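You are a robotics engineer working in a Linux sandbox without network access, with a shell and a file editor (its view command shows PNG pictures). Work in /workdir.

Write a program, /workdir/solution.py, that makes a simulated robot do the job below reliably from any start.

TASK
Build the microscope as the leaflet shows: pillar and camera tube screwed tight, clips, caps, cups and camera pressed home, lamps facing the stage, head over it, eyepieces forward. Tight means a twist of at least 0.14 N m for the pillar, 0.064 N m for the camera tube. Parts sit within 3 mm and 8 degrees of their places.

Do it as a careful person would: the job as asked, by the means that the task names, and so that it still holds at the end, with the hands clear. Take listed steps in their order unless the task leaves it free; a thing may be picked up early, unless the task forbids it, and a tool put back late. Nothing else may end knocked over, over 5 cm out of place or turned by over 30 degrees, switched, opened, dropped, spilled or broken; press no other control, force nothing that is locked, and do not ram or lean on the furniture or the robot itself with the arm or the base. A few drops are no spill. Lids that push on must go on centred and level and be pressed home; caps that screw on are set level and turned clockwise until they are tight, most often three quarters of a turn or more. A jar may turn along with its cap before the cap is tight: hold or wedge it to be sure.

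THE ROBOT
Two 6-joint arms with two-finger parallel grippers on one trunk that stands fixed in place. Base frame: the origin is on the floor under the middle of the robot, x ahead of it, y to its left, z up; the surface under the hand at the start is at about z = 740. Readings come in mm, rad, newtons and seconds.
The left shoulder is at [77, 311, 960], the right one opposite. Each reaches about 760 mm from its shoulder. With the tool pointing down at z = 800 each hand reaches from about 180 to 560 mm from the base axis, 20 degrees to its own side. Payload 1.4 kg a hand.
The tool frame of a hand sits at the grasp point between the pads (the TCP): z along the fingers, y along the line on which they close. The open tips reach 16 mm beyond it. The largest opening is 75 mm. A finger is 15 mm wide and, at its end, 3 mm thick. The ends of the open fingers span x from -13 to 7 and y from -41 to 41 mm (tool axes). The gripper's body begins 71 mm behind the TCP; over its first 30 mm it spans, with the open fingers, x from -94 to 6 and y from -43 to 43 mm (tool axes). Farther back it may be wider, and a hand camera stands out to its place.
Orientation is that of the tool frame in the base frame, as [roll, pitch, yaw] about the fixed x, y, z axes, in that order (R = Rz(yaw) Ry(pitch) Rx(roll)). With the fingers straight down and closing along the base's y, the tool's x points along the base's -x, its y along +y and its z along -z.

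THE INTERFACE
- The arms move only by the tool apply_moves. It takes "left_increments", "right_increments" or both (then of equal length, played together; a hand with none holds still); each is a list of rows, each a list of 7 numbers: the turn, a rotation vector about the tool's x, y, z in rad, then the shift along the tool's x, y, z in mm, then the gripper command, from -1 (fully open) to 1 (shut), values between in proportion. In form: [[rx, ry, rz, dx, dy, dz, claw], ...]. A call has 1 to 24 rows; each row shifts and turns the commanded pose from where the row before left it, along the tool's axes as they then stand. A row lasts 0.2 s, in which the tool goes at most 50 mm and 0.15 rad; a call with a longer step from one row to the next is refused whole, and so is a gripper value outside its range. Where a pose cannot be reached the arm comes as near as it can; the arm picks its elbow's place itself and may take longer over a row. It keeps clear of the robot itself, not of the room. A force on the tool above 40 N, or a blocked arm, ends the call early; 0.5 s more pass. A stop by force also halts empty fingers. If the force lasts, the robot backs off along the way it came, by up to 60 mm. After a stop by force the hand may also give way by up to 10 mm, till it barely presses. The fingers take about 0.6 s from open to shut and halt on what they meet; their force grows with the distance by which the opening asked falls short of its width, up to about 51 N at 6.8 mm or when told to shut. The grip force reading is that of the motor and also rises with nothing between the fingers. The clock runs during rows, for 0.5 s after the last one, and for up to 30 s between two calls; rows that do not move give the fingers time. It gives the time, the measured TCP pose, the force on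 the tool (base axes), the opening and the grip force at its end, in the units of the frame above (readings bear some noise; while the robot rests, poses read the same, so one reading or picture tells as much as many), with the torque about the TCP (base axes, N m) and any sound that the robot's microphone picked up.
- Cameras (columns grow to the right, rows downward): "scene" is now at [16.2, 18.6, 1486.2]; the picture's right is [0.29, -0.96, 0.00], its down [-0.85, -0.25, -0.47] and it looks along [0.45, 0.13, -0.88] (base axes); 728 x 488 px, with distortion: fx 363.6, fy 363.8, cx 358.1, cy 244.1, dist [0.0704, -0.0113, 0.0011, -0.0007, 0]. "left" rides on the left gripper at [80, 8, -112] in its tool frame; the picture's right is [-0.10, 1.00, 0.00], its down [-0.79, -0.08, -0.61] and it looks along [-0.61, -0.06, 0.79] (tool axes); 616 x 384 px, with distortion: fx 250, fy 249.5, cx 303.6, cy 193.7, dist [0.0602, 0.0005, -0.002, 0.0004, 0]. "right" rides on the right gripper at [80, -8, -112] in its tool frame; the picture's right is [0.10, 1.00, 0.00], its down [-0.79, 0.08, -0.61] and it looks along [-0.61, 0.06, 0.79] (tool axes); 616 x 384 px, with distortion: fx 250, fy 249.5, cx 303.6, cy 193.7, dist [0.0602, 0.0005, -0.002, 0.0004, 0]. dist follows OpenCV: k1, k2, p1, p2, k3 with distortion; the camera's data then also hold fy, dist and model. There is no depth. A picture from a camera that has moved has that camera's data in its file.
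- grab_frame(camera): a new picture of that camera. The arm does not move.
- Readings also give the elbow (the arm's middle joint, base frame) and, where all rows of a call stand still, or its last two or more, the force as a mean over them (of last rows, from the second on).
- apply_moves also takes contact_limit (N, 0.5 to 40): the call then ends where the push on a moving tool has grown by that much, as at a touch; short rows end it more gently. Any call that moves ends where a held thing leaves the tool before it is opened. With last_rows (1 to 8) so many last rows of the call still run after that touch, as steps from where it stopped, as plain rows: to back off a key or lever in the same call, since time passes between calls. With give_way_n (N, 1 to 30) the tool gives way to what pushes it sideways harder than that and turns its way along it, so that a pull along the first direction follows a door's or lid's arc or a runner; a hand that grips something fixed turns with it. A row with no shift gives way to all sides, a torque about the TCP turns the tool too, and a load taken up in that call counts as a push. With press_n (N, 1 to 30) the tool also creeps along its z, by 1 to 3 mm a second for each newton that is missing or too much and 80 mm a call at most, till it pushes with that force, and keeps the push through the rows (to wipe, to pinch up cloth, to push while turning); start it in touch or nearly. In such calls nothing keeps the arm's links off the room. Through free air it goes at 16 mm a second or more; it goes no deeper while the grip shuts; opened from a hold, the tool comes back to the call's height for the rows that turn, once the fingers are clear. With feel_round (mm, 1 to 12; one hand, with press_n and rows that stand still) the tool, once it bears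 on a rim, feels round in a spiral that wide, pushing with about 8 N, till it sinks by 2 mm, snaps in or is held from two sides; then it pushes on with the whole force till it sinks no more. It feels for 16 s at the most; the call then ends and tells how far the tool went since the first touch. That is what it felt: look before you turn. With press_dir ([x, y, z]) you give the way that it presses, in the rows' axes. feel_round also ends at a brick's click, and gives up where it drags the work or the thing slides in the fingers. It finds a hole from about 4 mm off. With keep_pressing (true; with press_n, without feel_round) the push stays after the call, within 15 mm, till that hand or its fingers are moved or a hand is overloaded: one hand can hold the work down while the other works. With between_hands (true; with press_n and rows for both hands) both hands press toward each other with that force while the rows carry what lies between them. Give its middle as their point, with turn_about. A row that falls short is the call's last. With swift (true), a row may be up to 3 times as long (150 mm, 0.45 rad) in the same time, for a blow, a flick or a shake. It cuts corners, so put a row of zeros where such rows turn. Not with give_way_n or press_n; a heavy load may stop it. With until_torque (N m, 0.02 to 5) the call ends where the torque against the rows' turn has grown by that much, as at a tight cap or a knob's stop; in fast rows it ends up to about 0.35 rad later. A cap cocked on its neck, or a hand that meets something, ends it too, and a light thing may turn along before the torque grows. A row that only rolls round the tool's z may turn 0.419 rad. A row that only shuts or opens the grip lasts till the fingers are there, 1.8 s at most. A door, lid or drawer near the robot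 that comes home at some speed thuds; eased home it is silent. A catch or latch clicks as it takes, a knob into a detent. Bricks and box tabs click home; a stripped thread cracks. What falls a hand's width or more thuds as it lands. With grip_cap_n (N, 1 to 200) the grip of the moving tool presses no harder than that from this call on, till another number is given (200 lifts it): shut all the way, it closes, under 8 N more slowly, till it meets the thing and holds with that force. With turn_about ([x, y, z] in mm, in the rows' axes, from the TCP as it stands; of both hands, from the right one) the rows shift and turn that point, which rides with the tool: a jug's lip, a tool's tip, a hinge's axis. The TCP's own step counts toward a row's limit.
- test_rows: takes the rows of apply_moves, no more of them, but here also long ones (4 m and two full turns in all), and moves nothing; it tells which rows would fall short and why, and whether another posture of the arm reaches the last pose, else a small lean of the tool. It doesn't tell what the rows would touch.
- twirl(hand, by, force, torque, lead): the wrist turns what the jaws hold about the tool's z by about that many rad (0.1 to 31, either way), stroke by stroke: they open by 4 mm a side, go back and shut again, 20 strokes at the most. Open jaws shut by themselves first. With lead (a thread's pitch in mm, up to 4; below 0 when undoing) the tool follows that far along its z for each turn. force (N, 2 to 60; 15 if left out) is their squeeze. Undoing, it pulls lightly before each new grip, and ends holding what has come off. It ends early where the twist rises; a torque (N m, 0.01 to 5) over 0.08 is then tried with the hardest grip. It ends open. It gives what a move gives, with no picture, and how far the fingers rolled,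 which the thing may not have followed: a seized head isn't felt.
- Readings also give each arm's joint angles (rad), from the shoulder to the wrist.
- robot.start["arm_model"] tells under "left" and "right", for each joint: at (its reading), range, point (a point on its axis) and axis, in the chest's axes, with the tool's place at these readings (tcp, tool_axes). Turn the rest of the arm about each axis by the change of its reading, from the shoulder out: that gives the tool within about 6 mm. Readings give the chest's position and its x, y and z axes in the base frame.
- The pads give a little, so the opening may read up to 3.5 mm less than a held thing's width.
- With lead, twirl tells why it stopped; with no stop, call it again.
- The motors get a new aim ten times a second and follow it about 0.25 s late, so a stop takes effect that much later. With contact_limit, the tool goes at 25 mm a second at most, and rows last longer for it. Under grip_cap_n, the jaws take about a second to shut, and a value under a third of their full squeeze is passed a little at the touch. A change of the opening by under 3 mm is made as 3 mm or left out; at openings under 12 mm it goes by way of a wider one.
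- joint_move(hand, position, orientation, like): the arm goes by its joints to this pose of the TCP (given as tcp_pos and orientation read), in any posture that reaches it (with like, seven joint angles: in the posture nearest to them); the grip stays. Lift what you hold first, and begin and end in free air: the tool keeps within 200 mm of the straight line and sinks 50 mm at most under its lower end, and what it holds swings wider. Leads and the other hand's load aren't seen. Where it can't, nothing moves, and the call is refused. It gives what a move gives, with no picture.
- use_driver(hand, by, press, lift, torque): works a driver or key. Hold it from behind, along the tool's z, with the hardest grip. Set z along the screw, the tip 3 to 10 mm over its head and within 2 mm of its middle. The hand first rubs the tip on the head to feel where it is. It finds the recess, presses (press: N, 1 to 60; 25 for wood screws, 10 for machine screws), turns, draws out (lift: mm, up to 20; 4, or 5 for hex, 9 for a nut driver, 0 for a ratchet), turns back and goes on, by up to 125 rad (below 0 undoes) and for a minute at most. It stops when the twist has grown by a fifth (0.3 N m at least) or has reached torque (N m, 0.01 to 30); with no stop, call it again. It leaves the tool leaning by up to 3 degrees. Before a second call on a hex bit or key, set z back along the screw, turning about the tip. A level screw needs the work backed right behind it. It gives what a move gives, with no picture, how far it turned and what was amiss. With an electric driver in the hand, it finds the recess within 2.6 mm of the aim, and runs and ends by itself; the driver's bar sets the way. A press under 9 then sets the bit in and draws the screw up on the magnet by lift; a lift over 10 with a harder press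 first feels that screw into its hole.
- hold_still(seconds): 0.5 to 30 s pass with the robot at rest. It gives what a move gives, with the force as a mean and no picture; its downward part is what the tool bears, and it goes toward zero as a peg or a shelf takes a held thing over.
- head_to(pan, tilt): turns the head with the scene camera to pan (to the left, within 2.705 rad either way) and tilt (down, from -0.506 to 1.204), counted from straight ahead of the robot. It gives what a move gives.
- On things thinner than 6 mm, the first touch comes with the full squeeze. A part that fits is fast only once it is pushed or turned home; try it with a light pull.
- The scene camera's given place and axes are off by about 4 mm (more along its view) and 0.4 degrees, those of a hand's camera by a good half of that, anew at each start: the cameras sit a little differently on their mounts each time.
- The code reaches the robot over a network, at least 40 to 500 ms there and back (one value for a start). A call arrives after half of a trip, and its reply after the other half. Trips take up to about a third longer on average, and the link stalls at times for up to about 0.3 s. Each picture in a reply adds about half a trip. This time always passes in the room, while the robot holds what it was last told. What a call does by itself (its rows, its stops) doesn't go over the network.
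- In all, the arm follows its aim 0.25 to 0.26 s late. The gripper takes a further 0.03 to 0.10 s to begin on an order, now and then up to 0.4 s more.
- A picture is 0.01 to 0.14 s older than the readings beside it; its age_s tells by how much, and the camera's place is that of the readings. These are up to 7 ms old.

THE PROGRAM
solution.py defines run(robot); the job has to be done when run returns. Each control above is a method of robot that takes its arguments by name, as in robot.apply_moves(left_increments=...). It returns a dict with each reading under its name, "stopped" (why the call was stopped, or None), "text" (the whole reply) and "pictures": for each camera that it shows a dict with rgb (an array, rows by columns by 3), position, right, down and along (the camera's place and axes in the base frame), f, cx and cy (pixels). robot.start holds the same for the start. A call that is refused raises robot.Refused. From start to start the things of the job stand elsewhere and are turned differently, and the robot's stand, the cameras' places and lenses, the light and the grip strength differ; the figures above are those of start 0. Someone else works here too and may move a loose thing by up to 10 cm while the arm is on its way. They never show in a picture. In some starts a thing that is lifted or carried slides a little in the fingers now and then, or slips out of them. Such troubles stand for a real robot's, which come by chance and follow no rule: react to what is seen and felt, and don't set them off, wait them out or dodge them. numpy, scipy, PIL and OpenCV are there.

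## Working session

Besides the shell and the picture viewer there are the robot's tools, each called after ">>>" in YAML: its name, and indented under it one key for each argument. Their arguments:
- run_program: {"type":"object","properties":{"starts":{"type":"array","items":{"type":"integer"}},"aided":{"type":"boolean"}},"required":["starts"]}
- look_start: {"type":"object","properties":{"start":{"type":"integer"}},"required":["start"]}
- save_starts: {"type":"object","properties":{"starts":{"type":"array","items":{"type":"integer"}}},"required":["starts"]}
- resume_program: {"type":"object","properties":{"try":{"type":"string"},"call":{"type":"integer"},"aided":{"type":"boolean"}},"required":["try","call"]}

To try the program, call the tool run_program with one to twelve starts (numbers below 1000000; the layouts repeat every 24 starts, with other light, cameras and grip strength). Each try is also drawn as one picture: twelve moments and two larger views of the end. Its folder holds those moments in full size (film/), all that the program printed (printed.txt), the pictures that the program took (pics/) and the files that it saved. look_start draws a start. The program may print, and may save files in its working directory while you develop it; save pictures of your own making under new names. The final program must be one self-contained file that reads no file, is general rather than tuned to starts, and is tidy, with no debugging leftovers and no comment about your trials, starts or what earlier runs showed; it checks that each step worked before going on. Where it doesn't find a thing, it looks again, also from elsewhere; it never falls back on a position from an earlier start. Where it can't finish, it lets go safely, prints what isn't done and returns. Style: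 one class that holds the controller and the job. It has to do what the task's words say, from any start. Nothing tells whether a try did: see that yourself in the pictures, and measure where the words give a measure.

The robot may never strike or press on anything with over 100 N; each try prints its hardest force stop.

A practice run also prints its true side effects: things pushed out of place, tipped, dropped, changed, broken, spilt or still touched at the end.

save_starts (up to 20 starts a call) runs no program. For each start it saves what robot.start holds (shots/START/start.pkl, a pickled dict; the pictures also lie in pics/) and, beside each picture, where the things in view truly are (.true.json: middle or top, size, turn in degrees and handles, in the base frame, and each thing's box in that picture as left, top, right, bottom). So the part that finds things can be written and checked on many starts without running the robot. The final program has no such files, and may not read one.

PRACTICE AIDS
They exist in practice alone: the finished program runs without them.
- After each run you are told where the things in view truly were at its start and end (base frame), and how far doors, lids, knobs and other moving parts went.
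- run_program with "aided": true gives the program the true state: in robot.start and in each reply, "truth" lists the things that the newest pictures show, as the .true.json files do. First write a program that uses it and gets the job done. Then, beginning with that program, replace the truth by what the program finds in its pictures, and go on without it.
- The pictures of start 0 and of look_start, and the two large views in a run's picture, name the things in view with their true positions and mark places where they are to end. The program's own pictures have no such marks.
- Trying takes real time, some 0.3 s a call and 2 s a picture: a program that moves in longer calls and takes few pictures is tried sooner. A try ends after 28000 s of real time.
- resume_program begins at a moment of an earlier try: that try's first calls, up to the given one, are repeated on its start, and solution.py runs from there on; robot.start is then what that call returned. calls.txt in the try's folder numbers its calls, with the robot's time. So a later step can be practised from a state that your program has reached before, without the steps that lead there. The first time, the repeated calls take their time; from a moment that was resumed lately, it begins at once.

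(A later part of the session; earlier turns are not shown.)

```bash
cd /workdir; cat src/f_belief.py src/c_parts.py; cat dev/harness.py dev/cfg.py
```

```text
# ---------------------------------------------------------------- what is known of the arms and the things

OFFSET, FLEX, LASH, PLAY, FOOT, MOUNT = (slice(i, i + 6) for i in range(0, 36, 6))
PLAY_SPREAD = np.array([0.8, 0.9, 1.2, 2, 2, 2]) * 1e-3
ARM_ERRORS = np.concatenate([np.zeros(6), [0, 0.8, 0.3, 7.4, 9, 0], [-1.5, -0.5, -0.1, -0.5, 0, -1], np.zeros(18)]) * 1e-3
ARM_SPREAD = np.concatenate([[0.02, 0.02, 0.02, 0.05, 0.03, 0.04], [0, 0.001, 0.002, 0.005, 0.007, 0], np.full(6, 0.001),
                             PLAY_SPREAD, [14, 10, 8, 0.004, 0.006, 0.004], [1.8, 1.8, 2.5, 0.004, 0.004, 0.004]])
SCENE_SPREAD = np.array([4, 4, 7, 0.008, 0.008, 0.008])
FIRST = {"left": 0, "right": 36, "scene": 72, "things": 78}
KIT = ["leaflet", "base", "wide tray", "small tray", "head", "arm", "pillar", "sleeve", "camera", "plate", "filter",
       "tube", "eyepiece", "eyepiece", "cup", "cup", "cap", "lamp", "lamp", "clip", "clip"]
NOWHERE = frame([-1e4, 0, -1e4])


def both(axes):
    return np.kron(np.eye(2), axes[:3, :3])


def doubt(shift, turn):
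    """The covariance of a step with these deviations in mm and degrees, one number or three for each."""
    return np.diag(np.concatenate([np.broadcast_to(shift, 3), np.broadcast_to(turn, 3) * DEG]) ** 2)


class Thing:
    """A part or a fixture. Its pose counts from its holder: the room (None), a hand's name or another thing."""

    def __init__(self, kind):
        self.kind, self.shape, self.pose, self.holder = kind, SHAPES[kind], NOWHERE, None
        self.seat, self.pinched, self.clues, self.sure, self.turns = None, None, [], False, 0.0

    @property
    def lost(self):
        return self.holder is None and self.pose[2, 3] < 0


class Belief:
    """One Kalman filter over the errors of the arms and the cameras and the poses of all things."""

    def __init__(self):
        self.things, self.errors = [Thing(kind) for kind in KIT], np.concatenate([ARM_ERRORS, ARM_ERRORS, np.zeros(6)])
        self.covariance = np.diag(np.concatenate([ARM_SPREAD, ARM_SPREAD, SCENE_SPREAD, np.zeros(6 * len(KIT))]) ** 2)
        self.read, self.width, self.mounts, self.greens, self.mat, self.floor = {}, {}, {}, {}, None, TABLE
        self.failed = []
        self.way, self.push = ({hand: np.zeros(6) for hand in SIDE} for _ in range(2))

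    def span(self, owner, part=slice(0, 6)):
        first = FIRST[owner] if isinstance(owner, str) else FIRST["things"] + 6 * self.things.index(owner)
        return slice(first + part.start, first + part.stop)

    def take_reading(self, hand, joints, width):
        """An arm's play changes as it moves, so what was learnt of it fades."""
        kept = math.exp(-np.linalg.norm(joints - self.read.get(hand, joints)) / 0.35)
        span = self.span(hand, PLAY)
        self.errors[span] *= kept
        self.covariance[span] *= kept
        self.covariance[:, span] *= kept
        self.covariance[span, span] += (1 - kept ** 2) * np.diag(PLAY_SPREAD ** 2)
        self.way[hand] = np.clip(self.way[hand] + (joints - self.read.get(hand, joints)) / 0.0015, -1, 1)
        self.read[hand], self.width[hand] = joints, width

    def arms(self):
        return {hand: (self.read[hand], self.width[hand], self.way[hand], self.push[hand]) for hand in SIDE}

    def recall(self, arms):
        """Takes the arms to be as they were at another time."""
        for hand, (read, width, way, push) in arms.items():
            self.take_reading(hand, read, width)
            self.way[hand], self.push[hand] = way, push

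    def state(self):
        return self.errors.copy(), self.covariance.copy(), [thing.pose for thing in self.things], self.arms()

    def restore(self, state):
        self.recall(state[3])
        self.errors, self.covariance = state[0].copy(), state[1].copy()
        for thing, pose in zip(self.things, state[2]):
            thing.pose = pose

    def of(self, *kinds):
        return [thing for thing in self.things if thing.kind in kinds]

    def held(self, hand):
        return next((thing for thing in self.things if thing.holder == hand), None)

    def torques(self, hand, read):
        """What weighs on an arm's joints: itself, its load and the push that it gives."""
        return burden(hand, read, self.load(hand)) - self.push[hand]

    def load(self, hand):
        return sum(WEIGHTS.get(thing.kind, 0) for thing in self.things if thing.holder == hand)

    def bend(self, hand, read):
        """What has to be added to an arm's readings to get its true joint angles."""
        offset, flex, lash, play = (self.errors[self.span(hand, part)] for part in (OFFSET, FLEX, LASH, PLAY))
        return offset + flex * self.torques(hand, read) + lash * self.way[hand] + play

    def posture(self, hand):
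        return self.read[hand] + self.bend(hand, self.read[hand])

    def foot(self, hand):
        """Takes an arm's nominal frame to the room's."""
        return nudged(frame(shoulder(hand)), self.errors[self.span(hand, FOOT)]) @ frame(-shoulder(hand))

    def locate(self, owner):
        """The pose of a hand's tool or of a thing, and its step for a step of each of the filter's unknowns."""
        slopes = np.zeros((6, len(self.covariance)))
        if owner is None:
            return np.eye(4), slopes
        if isinstance(owner, str):
            joints, foot = self.posture(owner), self.foot(owner)
            pose, moves = foot @ forward(owner, joints), both(foot) @ jacobian(owner, joints)
            slopes[:, self.span(owner, OFFSET)] = slopes[:, self.span(owner, PLAY)] = moves
            slopes[:, self.span(owner, FLEX)] = moves * self.torques(owner, self.read[owner])
            slopes[:, self.span(owner, LASH)] = moves * self.way[owner]
            slopes[:, self.span(owner, FOOT)] = lever(pose[:3, 3] - shoulder(owner))
            return pose, slopes
        holder, slopes = self.locate(owner.holder)
        pose = holder @ owner.pose
        slopes = lever(pose[:3, 3] - holder[:3, 3]) @ slopes
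        slopes[:, self.span(owner)] += both(pose)
        return pose, slopes

    def pose(self, owner):
        if owner is None:
            return np.eye(4)
        if isinstance(owner, str):
            return self.foot(owner) @ forward(owner, self.posture(owner))
        return self.pose(owner.holder) @ owner.pose

    def camera(self, name, picture):
        if name == "scene":
            pose, slopes, span = picture.read, np.zeros((6, len(self.covariance))), self.span(name)
        else:
            tool, slopes = self.locate(name)
            mount = self.mounts.setdefault(name, inverse(forward(name, self.read[name])) @ picture.read)
            pose, span = tool @ mount, self.span(name, MOUNT)
            slopes = lever(pose[:3, 3] - tool[:3, 3]) @ slopes
        slopes[:, span] += both(pose)
        return pose @ nudged(np.eye(4), self.errors[span]), slopes

    def place(self, thing, pose, covariance=np.zeros((6, 6))):
        """Sets a thing down in the room; the covariance is that of a step of its middle, in the room's axes."""
        thing.holder = None
        self.pin(thing, pose, 0)
        self.loosen(thing, covariance)

    def loosen(self, thing, covariance, step=np.zeros(6)):
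        """Allows that a thing has moved against its holder; counted as a step of its middle in the room's axes."""
        own = lever(-thing.shape.middle) @ both(self.pose(thing)).T
        self.covariance[self.span(thing), self.span(thing)] += own @ covariance @ own.T
        thing.pose = thing.pose @ nudged(np.eye(4), own @ step)

    def in_grip(self, part, shift, turn):
        """The covariance of a step of a held part's middle, for deviations at the pinched point in the tool's axes."""
        moves = lever(self.pose(part)[:3, :3] @ (part.shape.middle - part.pinched)) @ both(self.pose(part.holder))
        return moves @ doubt(shift, turn) @ moves.T

    def pin(self, thing, pose, covariance):
        """Sets a thing's pose against its holder afresh; the covariance is that of a step in its own frame."""
        span, thing.pose = self.span(thing), pose
        self.covariance[span] = self.covariance[:, span] = 0
        self.covariance[span, span] = covariance

    def hand_over(self, thing, holder):
        """From now on a thing rides with another holder."""
        (pose, slopes), (base, base_slopes), span = self.locate(thing), self.locate(holder), self.span(thing)
        change = np.eye(len(self.covariance))
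        change[span] = both(pose).T @ (slopes - lever(pose[:3, 3] - base[:3, 3]) @ base_slopes)
        self.covariance = change @ self.covariance @ change.T
        thing.holder, thing.pose = holder, inverse(base) @ pose

    def update(self, slopes, information, gradient, floor):
        """Takes in evidence on the step that slopes stand for, which is never better than floor."""
        shared = self.covariance @ slopes.T
        gain = shared @ np.linalg.inv(np.eye(len(slopes)) + information @ (slopes @ shared + floor))
        change = gain @ gradient
        self.covariance -= gain @ information @ shared.T
        self.covariance = (self.covariance + self.covariance.T) / 2
        self.errors += change[:FIRST["things"]]
        for thing in self.things:
            thing.pose = thing.pose @ nudged(np.eye(4), change[self.span(thing)])

    def constrain(self, slopes, wanted, deviation):
        """Takes in that the steps which slopes stand for have these values."""
        information = np.diag(1 / np.broadcast_to(deviation, len(slopes)) ** 2)
        self.update(slopes, information, information @ wanted, 0)

    def between(self, thing, other, point):
        """The slopes of a thing's step against another thing or a hand, taken at a point of the room."""
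        (a, slopes), (b, other_slopes) = self.locate(thing), self.locate(other)
        return lever(point - a[:3, 3]) @ slopes - lever(point - b[:3, 3]) @ other_slopes

    def scene(self, *hands):
        """The shapes and poses of all things, then of the four fingers, then of the rest of the robot."""
        fingers, rest = [], [(TRUNK, np.eye(4))]
        for hand in hands or SIDE:
            tool, joints = self.pose(hand), apply(self.foot(hand), skeleton(hand, self.posture(hand))[1])
            fingers += [(FINGERS[way], tool @ frame(way * self.width[hand] / 2 * Y)) for way in (1, -1)]
            rest += [(link, frame(a, rot(swing(Z, b - a)))) for link, a, b in zip(LINKS, joints[1:], joints[2:])]
            rest.append((GRIPPER, tool))
        return [(thing.shape, self.pose(thing)) for thing in self.things] + fingers + rest

    def observe(self, name, picture, thing, least=0.42, extra=None):
        """Fits a thing, or with thing = 0 or 1 a finger of the camera's hand, and learns from it if it fits.

        Gives the share of its edges that were found, or None if it is out of sight. With extra, the thing may have
        moved by a step of that covariance, and nothing is learnt: the share comes with the step that was seen."""
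        scene, (camera, camera_slopes) = self.scene(), self.camera(name, picture)
        if isinstance(thing, Thing):
            index, (pose, slopes) = self.things.index(thing), self.locate(thing)
        else:
            index, (tool, slopes) = len(self.things) + 2 * list(SIDE).index(name) + thing, self.locate(name)
            pose = scene[index][1]
            slopes = lever(pose[:3, 3] - tool[:3, 3]) @ slopes
        shape = scene[index][0]
        slopes = slopes - lever(pose[:3, 3] - camera[:3, 3]) @ camera_slopes
        sight = apply(pose, shape.middle) - camera[:3, 3]
        blur = 0.2 + 0.12 * np.linalg.norm(sight) / picture.lens[0, 0]
        floor = doubt(blur, blur / shape.radius / DEG)
        floor[:3, :3] += np.outer(sight, sight) * (blur / shape.radius) ** 2
        to_origin = lever(-pose[:3, :3] @ shape.middle)
        floor = to_origin @ floor @ to_origin.T
        prior = slopes @ self.covariance @ slopes.T + floor + (0 if extra is None else to_origin @ extra @ to_origin.T)
        fit = align(picture, camera, scene, index, prior)
        if fit is None:
            return None
        step, information, gradient, share = fit
        if extra is not None:
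            return share, lever(pose[:3, :3] @ shape.middle) @ step
        if step @ np.linalg.solve(prior, step) > 40:
            return 0.0
        if share > least:
            self.update(slopes, information, gradient, floor)
        return share


# ---------------------------------------------------------------- the kit

DECK = 22.0
TUBE_AXIS = np.array([0, -math.sin(30 * DEG), math.cos(30 * DEG)])


def ring(inner, outer, height, material, at=(0, 0, 0)):
    return lathe([(r, z, material) for r, z in ((inner, 0), (outer, 0), (outer, height), (inner, height), (inner, 0))], at)


def socket(x, y, mouth, bore):
    section = [(0, 0), (mouth, 0), (mouth, DECK), (bore, DECK - 2), (bore, DECK - 10), (0, DECK - 10)]
    return lathe([(r, z, BLACK) for r, z in section], (x, y, 0))


def post(x, y, radius, bore, height):
    return lathe([(0, 0, TRAY), (radius, 0, TRAY), (radius, height, TRAY), (bore, height, TRAY), (bore, 6, TRAY),
                  (0, 6, TRAY)], (x, y, 0))


SOCKETS = [(x, 10, 4.4, 2.2) for x in (-22, 22)] + [(x, 22, 6.4, 4.2) for x in (-64, 64)]
GOOSENECK = [(0, 0, 24.5), (0, -0.3, 45.6), (0, -6, 56.7), (0, -20.7, 61.1)]
SHAPES = {
    "base": Shape(
        block((-85, -110, 0), (85, 110, DECK), WHITE), *(socket(*s) for s in SOCKETS),
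        lathe([(0, 0, WHITE), (30.3, 0, WHITE), (30.3, DECK, BLACK), (30.2, DECK - 3.5, BLACK), (20.1, DECK - 3.5, WHITE),
               (20.1, DECK - 6.5, WHITE), (13.8, DECK - 6.5, CREAM), (0, DECK - 6.5, CREAM)], (0, -30, 0)),
        lathe([(0, DECK, WHITE), (18, DECK, WHITE), (18, 30, WHITE), (4.2, 30, METAL), (4.2, 40.5, METAL), (0, 40.5, METAL)],
              (0, 75, 0)),
        bores=[s[:3] for s in SOCKETS] + [(0, -30, 30.2)]),
    "filter": Shape(rod((0, 0, 0), (0, 0, 3), 20, BLUE)),
    "plate": Shape(rod((0, 0, 0), (0, 0, 5), 30, BLACK)),
    "clip": Shape(
        lathe([(r, z, METAL) for r, z in ((0, -8), (1.2, -8), (1.9, -6.5), (1.9, 0), (5.5, 0), (5.5, 13.5), (4.5, 14.5),
                                          (0, 14.5))]),
        block((-4.2, -38.8, 2.2), (4.2, -4.5, 3.2), METAL), spacing=1.5),
    "lamp": Shape(
        lathe([(0, -11, METAL), (3, -11, METAL), (4, -9.5, METAL), (4, 0, BLACK), (7.3, 0, BLACK), (7.3, 20.5, BLACK),
               (5.2, 24.5, BLACK), (0, 24.5, BLACK)]),
        *(rod(a, b, 2.4, METAL) for a, b in zip(GOOSENECK, GOOSENECK[1:])),
        lathe([(0, 0, BLACK), (4.8, 0, BLACK), (8.5, 6.4, BLACK), (8.5, 20.5, BLACK), (7.3, 20.5, CREAM), (0, 20.5, CREAM)],
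              (0, -15.2, 59.7), (0, -math.cos(32 * DEG), -math.sin(32 * DEG))), spacing=2),
    "pillar": Shape(lathe([(r, z, METAL) for r, z in ((0, 13), (4.3, 13), (4.3, 0), (11, 0), (11, 148.8), (9, 150.8),
                                                      (7.2, 150.8), (7.2, 158), (0, 158))])),
    "sleeve": Shape(ring(11.5, 16, 70, BLACK)),
    "arm": Shape(
        ring(11.8, 22.2, 46, WHITE), ring(27, 34.2, 17.5, WHITE, (0, -105.5, 0)),
        block((-17, -58.5, 0), (17, -14, 46), WHITE, 1), block((-15, -76.5, 0), (15, -56, 17.6), WHITE, 1),
        *(lathe([(0, 17, BLACK), (14.35, 17, BLACK), (14.35, 31, BLACK), (13.3, 32, BLACK), (0, 32, BLACK)],
                (0, -39.4, 26.7), way * X) for way in (1, -1))),
    "cap": Shape(lathe([(r, z, BLACK) for r, z in ((0, 8), (7.3, 8), (7.3, 0), (13, 0), (13, 12.2), (11.1, 16), (0, 16))]),
                 spacing=2),
    "head": Shape(
        lathe([(0, -33, BLACK), (20.5, -33, BLACK), (25, -23, BLACK), (25, 0, WHITE), (32, 0, WHITE), (32, 6, WHITE),
               (29.4, 11, BLACK), (29.4, 23, WHITE), (29.4, 27.4, WHITE), (0, 27.4, WHITE)]),
        block((-28, -26, 27.4), (28, 32, 61), WHITE, 3), block((-45, -56.5, 30), (45, -20.5, 56.5), WHITE, 3),
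        lathe([(0, 61, METAL), (10, 61, METAL), (10, 67.5, METAL), (7.2, 67.5, BLACK), (0, 67.5, BLACK)], (0, 8, 0)),
        *(lathe([(r, z, BLACK) for r, z in ((0, -42), (15, -42), (15, 0), (12, 0), (12, -21), (0, -21))],
                (x, -56.4, 82.7), TUBE_AXIS) for x in (-28, 28))),
    "tube": Shape(lathe([(0, 10, BLACK), (10, 10, METAL), (10, 0, METAL), (15, 0, METAL), (15, 13.4, BLACK),
                         (15, 27.1, METAL), (15, 32.1, METAL), (14, 33.1, METAL), (10.2, 33.1, BLACK), (10.2, 39.3, BLACK),
                         (0, 39.3, BLACK)]), spacing=2),
    "camera": Shape(
        block((-19, -19, 6), (19, 19, 36), BLUE, 2.3), ring(10.4, 15, 6, BLACK), rod((0, 0, 35), (0, 0, 36.1), 9, BLACK),
        spacing=2),
    "eyepiece": Shape(lathe([(0, -19.5, METAL), (11.3, -19.5, METAL), (11.3, 0, BLACK), (14.5, 0, BLACK), (14.5, 23.3, BLACK),
                             (12.5, 23.3, BLACK), (12.5, 26.4, BLACK), (11.2, 27.9, BLACK), (10.2, 27.9, WHITE),
                             (7.1, 27.9, BLACK), (0, 27.9, BLACK)]), spacing=2),
    "cup": Shape(lathe([(r, z, BLACK) for r, z in ((12.4, 0), (15.8, 0), (16.9, 13.5), (12.4, 13.5), (10, 6), (12.4, 5),
                                                   (12.4, 0))]), spacing=2),
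    "wide tray": Shape(
        block((-120, -70, 0), (180, 70, 4.5), TRAY), rod((0, 0, 4.5), (0, 0, 14), 15, TRAY),
        rod((-80, 0, 4.5), (-80, 0, 14), 12, TRAY), post(71, 12, 7, 3, 19), post(116, 12, 7, 3, 19),
        post(159, 52, 9.5, 4.6, 21), post(159, -27, 9.5, 4.6, 21), spacing=4),
    "small tray": Shape(block((-170, -68, 0), (40, 52, 4.5), TRAY), ring(26, 32, 42, TRAY, (-100, 0, 0)), spacing=4),
    "leaflet": Shape(solid([(x, y, z) for x, z in ((0, 0), (190, 243), (196, 240), (196, 0)) for y in (-218, 218)], NOTHING), spacing=10),
}
WEIGHTS = {"head": 0.35, "pillar": 0.15, "arm": 0.15}


def finger(way):
    cuts = [[(x, way * y, z) for x in (7.5, back) for y in (inner, outer)] for z, back, inner, outer in FINGER_SECTIONS]
    return Shape(solid(cuts[0] + cuts[1], HAND), solid(cuts[1] + cuts[2], HAND), solid(sum(cuts[2:], []), HAND), spacing=2)


FINGER_SECTIONS = [(16.2, -3, 0, 3), (-9, -24, 0.1, 6.8), (-36, -58, 2.3, 18.1), (-50, -93, 3.5, 24), (-68, -93, 4.5, 24)]
FINGERS = {way: finger(way) for way in (1, -1)}
GRIPPER = Shape(block((-94, -52, -101), (6, 52, -71), NOTHING), block((-2, -64, -72), (9, 64, -59), NOTHING),
                rod((-44, 0, -100), (-44, 0, -200), 38, NOTHING), block((-10, -14, -140), (98, 14, -127), NOTHING), spacing=50)
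LINKS = [Shape(rod((0, 0, -45), (0, 0, length + 45), 52, NOTHING), spacing=50) for length in (264, 252, 74)]
BENCH = Shape(block((0, -600, 0), (1100, -45, 25), NOTHING), block((450, -600, 0), (1100, -60, 120), NOTHING), spacing=50)
TRUNK = Shape(block((-200, -405, 815), (157, 405, 897), NOTHING), rod((0, 0, 897), (0, 0, 1400), 35, NOTHING),
              *(rod((60, y, 897), (60, y, 1000), 55, NOTHING) for y in (300, -300)), spacing=50)


import sys,os,glob,json,pickle,time,importlib.util,traceback
os.environ['OMP_NUM_THREADS']=os.environ['OPENBLAS_NUM_THREADS']='1'
import numpy as np, cv2
cv2.setNumThreads(1)
def load():
    src=''.join(open(f).read() for f in sorted(glob.glob('/workdir/src/[a-z]_*.py')))
    open('prog.py','w').write(src); spec=importlib.util.spec_from_file_location('prog',os.path.abspath('prog.py')); m=importlib.util.module_from_spec(spec); sys.modules['prog']=m; spec.loader.exec_module(m); return m
sys.path.insert(0,'/workdir/dev'); P=load(); np.set_printoptions(precision=1,suppress=True,linewidth=220)
class Tap:
    def __init__(s,robot): s.r=robot; s.n=0; s.start=robot.start; s.Refused=robot.Refused; s.sounds=[]; s.truth=None
    def __getattr__(s,k):
        f=getattr(s.r,k)
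        def g(**kw):
            s.n+=1; r=f(**kw)
            for l in r['text'].split('\n'):
                if any(w in l.lower() for w in('sound','click','thud','crack','hear')): s.sounds.append(l); LOG.write('   SOUND %d %s %s\n'%(s.n,l,r.get('heard')))
            if r.get('truth'): s.truth=r['truth']
            if r.get('stopped'): LOG.write('   STOP %d %s\n'%(s.n,r['stopped']))
            return r
        return g
LOG=open('log.txt','w',buffering=1); JL=open('joints.txt','w',buffering=1); os.makedirs('seen',exist_ok=True)
def fmt(w):
    if isinstance(w,np.ndarray) and w.shape==(6,): return '[%.1f %.1f %.1f|%.1f %.1f %.1f]'%(*w[:3],*np.degrees(w[3:]))
    if isinstance(w,(float,np.floating)): return '%.2f'%w
    if isinstance(w,(list,tuple)): return '('+' '.join(map(fmt,w))+')'
    return str(w)
SH={id(v):k for k,v in P.SHAPES.items()}
def dump(obj,f):
    p=pickle.Pickler(open(f,'wb')); p.persistent_id=lambda o:SH.get(id(o)) if isinstance(o,P.Shape) else None; p.dump(obj)
def undump(f):
    u=pickle.Unpickler(open(f,'rb')); u.persistent_load=lambda k:P.SHAPES[k]; return u.load()
class Dev(P.Builder):
    def note(s,*w): LOG.write('%d '%s.robot.n+' '.join(map(fmt,w))+s.err+'\n'); s.err=''
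    err=''
    def spy(s,hand):
        if not AIDED: return ''
        if not s.robot.truth: s.robot.grab_frame(camera=hand)
        return [(x['name'][-6:],x['centre'][2],x['yaw']) for x in s.things() if x['name'] in('pillar','camera tube','microscope head','focus arm') and x['centre'][2]>840]
    def things(s): T=s.robot.truth or []; return T['things'] if isinstance(T,dict) else T
    def look(s,name,*a,**k):
        s.robot.truth=None; r=super().look(name,*a,**k); p=s.view.picture
        if a and s.robot.truth: s.against(a[-1] if a[-1].holder is not None or a[0].holder is None else a[0])
        dump((name,p.rgb,p.lens,p.distortion,p.read,s.belief),'seen/%d.pkl'%s.robot.n)
        if AIDED: TRUTH[s.robot.n]=s.things()
        return r
    def miss(s,t,T):
        B=s.belief; m=P.apply(B.pose(t),t.shape.middle); c=[x for x in T if NAMES.get(x['name'])==t.kind]
        if not c: return None
        x=min(c,key=lambda x:np.linalg.norm(m-x['centre'])); return m-x['centre'],x
    def against(s,t):
        B=s.belief; T=s.things(); e,b=s.miss(t,T),s.miss(t.seat.parent if t.seat else B.things[1],T)
        if e: s.err=' ~%s t%.0f/%s y%s z%s'%((e[0]-(b[0] if b else 0)).round(1),P.angle(B.pose(t)[:3,2],P.Z)/P.DEG,e[1]['tilt'],e[1]['yaw'],e[1]['centre'][2])
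    def search(s,everywhere):
        s.note('SEARCH',everywhere,[t.kind for t in s.belief.things if t.lost]); n=s.robot.n; lost=[t for t in s.belief.things if t.lost]; super().search(everywhere); P.TRACE.clear()
        T=[x for k,v in TRUTH.items() if k>n for x in v]; b=s.miss(s.belief.things[1],T); out=[]
        for t in lost:
            e=None if t.lost else s.miss(t,T)
            if t.lost or (e and np.linalg.norm(e[0]-(b[0] if b else 0))>7): out.append(t.kind+(' LOST' if t.lost else str(e[0].round())))
        import resource; s.note('SEARCHED',out,'MB',resource.getrusage(0).ru_maxrss//1024); s.save('search')
    def play(s,hand,aims,**k):
        try: super().play(hand,aims,**k)
        finally:
            r=s.belief.read[hand]; JL.write('%d %s lag %s fr %s tcp %s w %.1f f %s\n'%(s.robot.n,hand[0],((P.backward(hand,s.aim[hand])-r-s.lead(hand,r))*1e3).round(),(s.friction(hand,r)*1e3).round(),s.belief.pose(hand)[:3,3],s.belief.width[hand],np.array(s.reply[hand+'_wrist_force'])))
        if time.time()>T0+s.limit*60 or os.path.getsize('/workdir/tmp/crashes')>=s.crashes: raise SystemExit
    limit=999; crashes=7
    def save(s,tag):
        dump((s.robot.n,{k:v for k,v in s.__dict__.items() if k not in('robot','view','reply','setbacks')}),'state_%d.pkl'%s.robot.n); pickle.dump(TRUTH,open('truth.pkl','wb'))
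        s.note('== SAVED',tag,'clock %.0f cpu %.0f real %.0f'%(s.reply['clock'],time.process_time(),time.time()-T0))
    def restore(s,f):
        s.robot.n,d=undump(f); s.__dict__.update(d); s.drift={h:20 for h in P.SIDE}; s.take(s.robot.start)
    def achieve(s,seat):
        if seat.kind in s.skip and seat.part is None: return None
        n=s.robot.n
        try: why=super().achieve(seat)
        except Exception:
            LOG.write('CRASH '+traceback.format_exc()); why='crash'; open('/workdir/tmp/crashes','a').write('x')
            try: s.recover()
            except Exception: LOG.write('CRASH '+traceback.format_exc())
        if s.robot.n>n or why: s.note('== FAILED' if why else '== DONE',seat.kind,why or ''); s.save(seat.kind)
        return why if seat.kind in('pillar','sleeve','arm','head') and seat.part is None else None
    skip=()
TRUTH={}; T0=time.time(); AIDED=False
NAMES={'microscope base':'base','blue filter':'filter','stage plate':'plate','spot lamp':'lamp','spacer sleeve':'sleeve','focus arm':'arm','microscope head':'head','eyepiece':'eyepiece','stage clip':'clip','pillar':'pillar','pillar cap':'cap','camera tube':'tube','microscope camera':'camera','eye cup':'cup'}
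LIMIT=75
```

```bash
cd /workdir/runs; for s in 0 1 2 3 4 6 8 12 13 16 17 18; do echo "=== $s"; grep -E "TROUBLE|== DONE|== FAILED|SEARCHED|CRASH|TIME UP" 033_start$s/log.txt | cut -c1-110 | sed -e 's/== DONE/+/' -e 's/TROUBLE/T/' -e 's/ MB [0-9]*//' | tr '\n' ';' | cut -c1-2400; echo; done
```

```text
=== 0
68 SEARCHED ();104 + filter ;139 + plate ;153 T something is in the way at the clip;171 T something is in the way at the clip;178 T the clip has been moved;200 SEARCHED ();280 + clip ;494 T the left arm stopped: stopped in row 4 (left hand): the force on the tool passed its limit at 41 N;499 T in recovery there is no place to lay the clip down;500 T in recovery there is no place to lay the clip down;501 T in recovery there is no place to lay the clip down;502 T in recovery there is no place to lay the clip down;507 T the left arm cannot reach;508 T in recovery there is no place to lay the clip down;509 T in recovery there is no place to lay the clip down;510 T in recovery there is no place to lay the clip down;511 T in recovery there is no place to lay the clip down;514 T the left arm cannot reach;515 T in recovery there is no place to lay the clip down;516 T in recovery there is no place to lay the clip down;517 T in recovery there is no place to lay the clip down;517 T in recovery the left arm cannot reach;519 T the right arm finds no free way;520 T in recovery there is no place to lay the clip down;521 T in recovery there is no place to lay the clip down;522 T in recovery there is no place to lay the clip down;523 T in recovery there is no place to lay the clip down;523 T no hand reaches the clip and its seat;524 T in recovery there is no place to lay the clip down;524 T in recovery the left arm cannot reach;524 T in recovery the left arm cannot reach;524 T in recovery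 the left arm cannot reach;524 T no hand reaches the clip and its seat;524 T in recovery the left arm cannot reach;524 T in recovery the left arm cannot reach;524 T in recovery the left arm cannot reach;524 T in recovery the left arm cannot reach;524 == FAILED clip no hand reaches the clip and its seat;859 T the lamp does not go in;1158 T the lamp does not go in;1274 + lamp ;1337 + lamp ;1337 T the left arm finds no free way;1338 T in recovery there is no place to lay the clip down;1339 T in recovery there is no place to lay the clip down;1340 T in recovery there is no place to lay the clip down;1341 T in recovery there is no place to lay the clip down;1487 + pillar ;1528 + sleeve ;1542 T the left arm stopped: stopped in row 8 (left hand): the held thing left the tool; the commanded p;1556 SEARCHED ();1600 + arm ;1685 + cap ;1693 T something is in the way at the head;1694 T in recovery there

=== 1
77 SEARCHED ();110 + filter ;155 + plate ;209 + clip ;221 T something is in the way at the clip;429 + clip ;494 + lamp ;688 T the lamp cannot be taken the right way;701 T something is in the way at the lamp;787 + lamp ;988 + pillar ;1026 + sleeve ;1066 + arm ;1116 + cap ;1159 + head ;1307 + tube ;1321 + head ;1327 T something is in the way at the arm;1330 + arm ;1349 T the tube is not seen where it was;1389 T the tube is not seen where it was;1435 T the tube is not seen where it was;1482 T the tube is not seen where it was;1522 T the tube is not seen where it was;1559 T the tube is not seen where it was;1577 == FAILED camera the tube is not seen where it was;1595 T the head is not seen where it was;1636 T the head is not seen where it was;1669 T the head is not seen where it was;1704 T the head is not seen where it was;1741 T the head is not seen where it was;1774 T the head is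 not seen where it was;1787 == FAILED eyepiece the head is not seen where it was;1811 T the head is not seen where it was;1848 T the head is not seen where it was;1884 T the head is not seen where it was;1917 T the head is not seen where it was;1951 T the head is not seen where it was;1984 T the head is not seen where it was;2000 == FAILED eyepiece the head is not seen where it was;CRASH Traceback (most recent call last):;

=== 2
69 SEARCHED ();101 + filter ;133 + plate ;174 T the clip has been moved;194 SEARCHED ();313 + clip ;435 + clip ;521 + lamp ;560 T the right arm stopped: stopped in row 6 (right hand): the held thing left the tool; the commanded ;579 SEARCHED ();698 + lamp ;802 T the pillar does not sit in its place;808 T the pillar has been moved;826 SEARCHED (pillar LOST);879 SEARCHED (pillar LOST);927 SEARCHED (pillar LOST);980 SEARCHED (pillar LOST);980 T the pillar is not found;1031 SEARCHED (pillar LOST);1031 T the pillar is not found;1080 SEARCHED (pillar LOST);1080 T the pillar is not found;1126 SEARCHED (pillar LOST);1126 T the pillar is not found;1126 == FAILED pillar the pillar is not found;

=== 3
80 SEARCHED ();113 + filter ;143 + plate ;214 + clip ;429 + clip ;697 T the lamp does not go in;836 + lamp ;911 + lamp ;1052 + pillar ;1092 + sleeve ;1187 + arm ;1241 + cap ;1276 + head ;1277 T the right arm stopped: stopped in row 5 (right hand): the held thing left the tool; the commanded;1305 T the head is not seen where it was;1449 + tube ;1455 T something is in the way at the head;1490 + head ;1509 + arm ;1561 + camera ;1602 + eyepiece ;1809 + eyepiece ;1907 + cup ;1952 + cup ;1962 == TIME UP;

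=== 4
75 SEARCHED (clip LOST);126 SEARCHED ();162 + filter ;204 + plate ;268 T something is in the way at the clip;357 T the clip has not snapped in;372 T the clip has not snapped in;391 T the clip has not snapped in;412 T the clip has not snapped in;427 T the clip does not sit in its place;432 == FAILED clip the clip does not sit in its place;450 SEARCHED (clip[  2. -15.  10.]);455 T the clip has been moved;476 SEARCHED (clip[341. 190. -21.]);568 T the clip has not snapped in;583 T the clip has not snapped in;601 T the clip has not snapped in;617 T the clip has not snapped in;643 T the clip has not snapped in;646 == FAILED clip the clip has not snapped in;701 T the left arm stopped: stopped in row 7 (left hand): the arm was blocked (forearm on something outs;703 T in recovery the left arm finds no free way;704 T in recovery the left arm finds no free way;705 T in recovery the left arm finds no free way;706 T in recovery the left arm finds no free way;723 T the lamp is not in the grip;746 T the lamp is not in the grip;769 T the lamp is not in the grip;792 T the lamp is not in the grip;816 T the lamp is not in the grip;819 == FAILED lamp the lamp is not in the grip;923 + lamp ;1092 + pillar ;1127 + sleeve ;1204 + arm ;1254 + cap ;1268 T the right arm stopped: stopped in row 24 (right hand): the arm was blocked; the commanded pose is;1310 T the right arm stopped: stopped in row 18 (right hand): the arm was blocked; the commanded pose is;1313 T in recovery the right arm stopped: stopped in row 9 (right hand): the arm was blocked; the comman;1343 T the right arm stopped: stopped in row 24 (right hand): the arm was blocked; the commanded pose is;1344 T in recovery the right arm stopped: stopped in row 9 (right hand): the arm was blocked; the comman;1377 T something is in the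 way at the head;1394 T the head is not in the grip;1415 SEARCHED (head LOST);1467 SEARCHED (head LOST);1518 SEARCHED (head LOST);1567 SEARCHED (head LOST);1567 T the head is not found;1567 == FAILED head the head is not found;

=== 6
72 SEARCHED (clip LOST);119 SEARCHED (clip[ 426. -353.    7.]);165 + filter ;227 + plate ;233 T the cup has been moved;245 SEARCHED ();577 T the right arm stopped: stopped in row 5 (right hand): the force on the tool passed its limit at 40;883 + clip ;898 T the head is not in the grip;911 SEARCHED ();923 T the head is not in the grip;936 SEARCHED ();952 T the clip has been moved;975 SEARCHED (clip[   7. -103.  -21.]);1017 T something is in the way at the head;1019 T the right arm finds no free way;1031 T the head is not in the grip;1032 == FAILED clip the head is not in the grip;1044 SEARCHED ();1112 + lamp ;1470 T the lamp does not go in;1473 T in recovery there is no place to lay the lamp down;1474 T in recovery there is no place to lay the lamp down;1475 T in recovery there is no place to lay the lamp down;1476 T in recovery there is no place to lay the lamp down;1482 T the left arm cannot reach;1483 T in recovery there is no place to lay the lamp down;1484 T in recovery there is no place to lay the lamp down;1485 T in recovery there is no place to lay the lamp down;1486 T in recovery there is no place to lay the lamp down;1490 T the left arm cannot reach;1491 T in recovery there is no place to lay the lamp down;1492 T in recovery there is no place to lay the lamp down;1493 T in recovery there is no place to lay the lamp down;1494 T in recovery there is no place to lay the lamp down;1499 T the left arm cannot reach;1500 T in recovery there is no place to lay the lamp down;1501 T in recovery there is no place to lay the lamp down;1502 T in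 recovery there is no place to lay the lamp down;1502 T in recovery the left arm cannot reach;1506 T the left arm cannot reach;1507 T in recovery there is no place to lay the lamp down;1508 T in recovery there is no place to lay the lamp down;1509 T in recovery there is no place to lay the lamp down;1510 T in recovery there is no place to lay the lamp down;1522 T something is in the way at the lamp;1523 T in recovery there is no place to lay the lamp down;1523 T in recovery the left arm cannot reach;1523 T in recovery the left arm cannot reach;1523 T in recovery the left arm cannot reach;1523 == FAILED lamp something is in the way at the lamp;1809 T the pillar does not go in;1810 T in recovery there is no place to lay the lamp down;1811 T in recovery there is no place to lay the lamp down;1812 T in recovery there is no pl

=== 8
72 SEARCHED (clip[250.  22.   4.]);108 + filter ;147 + plate ;189 T the clip is not in the grip;208 SEARCHED ();385 T the clip cannot be taken the right way;391 T the cup has been moved;411 SEARCHED (cup[  18. -295.   -0.]);454 T something is in the way at the clip;598 T something is in the way at the clip;945 T the clip does not go in;949 T in recovery there is no place to lay the clip down;950 T in recovery there is no place to lay the clip down;951 T in recovery there is no place to lay the clip down;952 T in recovery there is no place to lay the clip down;952 == FAILED clip the clip does not go in;958 T the left arm cannot reach;959 T in recovery there is no place to lay the clip down;960 T in recovery there is no place to lay the clip down;961 T in recovery there is no place to lay the clip down;962 T in recovery there is no place to lay the clip down;966 T the left arm cannot reach;967 T in recovery there is no place to lay the clip down;968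 T in recovery there is no place to lay the clip down;969 T in recovery there is no place to lay the clip down;970 T in recovery there is no place to lay the clip down;974 T the left arm cannot reach;975 T in recovery there is no place to lay the clip down;976 T in recovery there is no place to lay the clip down;977 T in recovery there is no place to lay the clip down;978 T in recovery there is no place to lay the clip down;990 T something is in the way at the clip;991 T in recovery there is no place to lay the clip down;992 T in recovery there is no place to lay the clip down;993 T in recovery there is no place to lay the clip down;994 T in recovery there is no place to lay the clip down;999 T the right arm cannot reach;1001 T in recovery there is no place to lay the clip down;1002 T in recovery there is no place to lay the clip down;1003 T in recovery there is no place to lay the clip down;1004 T in recovery there is no place to lay the clip down;1008 T the left arm cannot reach;1009 T in recovery there is no place to lay the clip down;1010 T in recovery there is no place to lay the clip down;1011 T in recovery there is no place to lay the clip down;1012 T in recovery there is no place to lay the clip down;1012 == FAILED clip the left arm cannot reach;1057 + lamp ;1073 T the left arm stopped: stopped in row 4 (left hand): the held thing left the tool; the commanded p;1096 SEARCHED ();1115 T the left arm stopped: s

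=== 12
79 SEARCHED (clip LOST);133 SEARCHED (clip[-126. -204.   -2.]);152 T the clip has been moved;157 T in recovery the left arm stopped: stopped in row 17 (left hand): the held thing left the tool; the;183 SEARCHED ();217 + filter ;255 + plate ;264 T the left arm stopped: stopped in row 4 (left hand): the force on the tool passed its limit at 45 N;474 + clip ;524 T the right arm stopped: stopped in row 1 (right hand): the force on the tool passed its limit at 40;543 T something is in the way at the clip;604 T the head has been moved;624 SEARCHED ();803 T the head has been moved;816 T the right arm stopped: stopped in row 9 (right hand): the arm was blocked; the commanded pose is n;820 T the right arm stopped: stopped in row 23 (right hand): the held thing left the tool; the commanded;822 == FAILED clip the right arm stopped: stopped in row 23 (right hand): the held thing left the tool; the co;837 SEARCHED ();931 + lamp ;1022 T the right arm finds no free way;1026 T the right arm finds no free way;1082 + lamp ;1236 + pillar ;1281 + sleeve ;1343 + arm ;1389 + cap ;1511 T the arm is not seen where it was;1538 T something is in the way at the head;1547 T the head has been moved;1567 SEARCHED (head LOST);1622 SEARCHED (head LOST);1677 SEARCHED (head LOST);1729 SEARCHED (head LOST);1729 T the head is not found;1781 SEARCHED (head[  3. -11.  -1.]);1922 == TIME UP;

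=== 13
86 SEARCHED ();90 T the lamp has been moved;108 SEARCHED ();150 + filter ;181 + plate ;569 + clip ;584 T the clip is not in the grip;604 SEARCHED ();925 + clip ;999 + lamp ;1064 + lamp ;1214 + pillar ;1251 + sleeve ;1291 + arm ;1343 + cap ;1359 T the left arm stopped: stopped in row 8 (left hand): the held thing left the tool; the commanded p;1373 SEARCHED ();1390 T the arm is not seen where it was;1392 T in recovery the right arm finds no free way;1410 T the right arm finds no free way;1433 T the arm is not seen where it was;1435 T in recovery the right arm finds no free way;1728 T the head does not go in;1763 T the arm is not seen where it was;1781 == FAILED head the arm is not seen where it was;

=== 16
58 SEARCHED (head LOST lamp[ 137. -727.    0.] clip[ 330. -588.   11.] clip[ 312. -535.    9.]);100 SEARCHED (head LOST);140 + filter ;179 + plate ;215 T something is in the way at the clip;226 T something is in the way at the clip;233 T the clip has been moved;259 SEARCHED (head LOST clip[ 317. -549.    7.]);259 T no hand reaches the clip and its seat;259 T no hand reaches the clip and its seat;259 T no hand reaches the clip and its seat;259 == FAILED clip no hand reaches the clip and its seat;259 T no hand reaches the clip and its seat;259 T no hand reaches the clip and its seat;259 T no hand reaches the clip and its seat;259 T no hand reaches the clip and its seat;259 T no hand reaches the clip and its seat;259 T no hand reaches the clip and its seat;259 == FAILED clip no hand reaches the clip and its seat;259 T no hand reaches the lamp and its seat;259 T no hand reaches the lamp and its seat;259 T no hand reaches the lamp and its seat;259 T no hand reaches the lamp and its seat;259 T no hand reaches the lamp and its seat;259 T no hand reaches the lamp and its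 seat;259 == FAILED lamp no hand reaches the lamp and its seat;259 T no hand reaches the lamp and its seat;259 T no hand reaches the lamp and its seat;259 T no hand reaches the lamp and its seat;259 T no hand reaches the lamp and its seat;259 T no hand reaches the lamp and its seat;259 T no hand reaches the lamp and its seat;259 == FAILED lamp no hand reaches the lamp and its seat;407 + pillar ;443 + sleeve ;480 + arm ;491 T the lamp has been moved;518 SEARCHED (head LOST lamp LOST);571 SEARCHED (lamp LOST);623 SEARCHED (lamp LOST);691 + cap ;708 T the clip has been moved;743 SEARCHED (clip[ 155. -165.   -2.]);743 T in recovery there is no place to lay the head down;747 T in recovery the clip has been moved;769 SEARCHED (clip[ 248. -471.   -5.]);769 T in recovery there is no place to lay the head down;793 T something is in the way at the head;858 T the arm is not seen where it was;891 T the arm is not seen where it was;928 T the arm is not seen where it was;970 T the arm is not seen where it was;986 == FAILED head the arm is not seen where it was;

=== 17
75 SEARCHED (cup[-43. 283.  -0.]);102 T the base is not seen where it was;136 T the base is not seen where it was;172 T the base is not seen where it was;212 T the base is not seen where it was;250 T the base is not seen where it was;287 T the base is not seen where it was;305 == FAILED filter the base is not seen where it was;361 T the base is not seen where it was;396 T the plate is not in the grip;409 SEARCHED (plate[10. -2.  1.]);430 T the base is not seen where it was;465 T the base is not seen where it was;507 T the base is not seen where it was;552 T the base is not seen where it was;567 == FAILED plate the base is not seen where it was;583 T something is in the way at the clip;635 T the base is not seen where it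 was;642 T in recovery the base has been moved;657 SEARCHED ();844 + clip ;884 T the clip is not in the grip;906 SEARCHED ();926 T the clip is not in the grip;948 SEARCHED ();966 T the clip is not in the grip;988 SEARCHED ();1007 T the clip is not in the grip;1028 SEARCHED ();1044 T the clip is not in the grip;1066 SEARCHED ();1085 T the clip is not in the grip;1088 == FAILED clip the clip is not in the grip;1107 SEARCHED ();1176 + lamp ;1346 T the lamp does not sit in its place;1366 SEARCHED (lamp LOST);1419 SEARCHED (lamp LOST);1472 SEARCHED (lamp LOST);1526 SEARCHED (lamp LOST);1526 T the lamp is not found;1577 SEARCHED (lamp LOST);1577 T the lamp is not found;1631 SEARCHED (lamp LOST);1631 T the lamp is not found;1680 SEARCHED (lamp LOST);1680 T the lamp is not found;1734 SEARCHED (lamp LOST);1734 T the lamp is not found;1734 == FAILED lamp the lamp is not found;1879 + pillar ;1910 == TIME UP;

=== 18
92 SEARCHED (clip[165. -49.  -4.]);124 + filter ;162 T the plate does not sit in its place;198 + plate ;213 T something is in the way at the clip;221 T the clip has been moved;242 SEARCHED ();269 T the head has been moved;291 SEARCHED (head LOST);336 SEARCHED ();379 T the left arm stopped: stopped in row 3 (left hand): the force on the tool passed its limit at 40 N;388 T the clip has been moved;408 SEARCHED ();424 T the left arm stopped: stopped in row 4 (left hand): the force on the tool passed its limit at 44 N;428 == FAILED clip the left arm stopped: stopped in row 4 (left hand): the force on the tool passed its limit ;442 T something is in the way at the clip;459 T the left arm stopped: stopped in row 4 (left hand): the force on the tool passed its limit at 41 N;474 T something is in the way at the clip;491 T something is in the way at the clip;503 T something is in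 the way at the clip;506 T no hand reaches the clip and its seat;506 == FAILED clip no hand reaches the clip and its seat;570 + lamp ;662 T the left arm stopped: stopped in row 4 (left hand): the force on the tool passed its limit at 40 N;774 T the left arm finds no free way;777 T the left arm finds no free way;777 T the left arm finds no free way;792 + lamp ;988 + pillar ;1027 + sleeve ;1101 + arm ;1172 + cap ;1194 T the arm is not seen where it was;1214 T the right arm finds no free way;1248 T something is in the way at the head;1255 T the head has been moved;1267 SEARCHED ();1271 T the clip has been moved;1293 SEARCHED ();1293 T the right arm finds no free way;1293 == FAILED head the right arm finds no free way;
```

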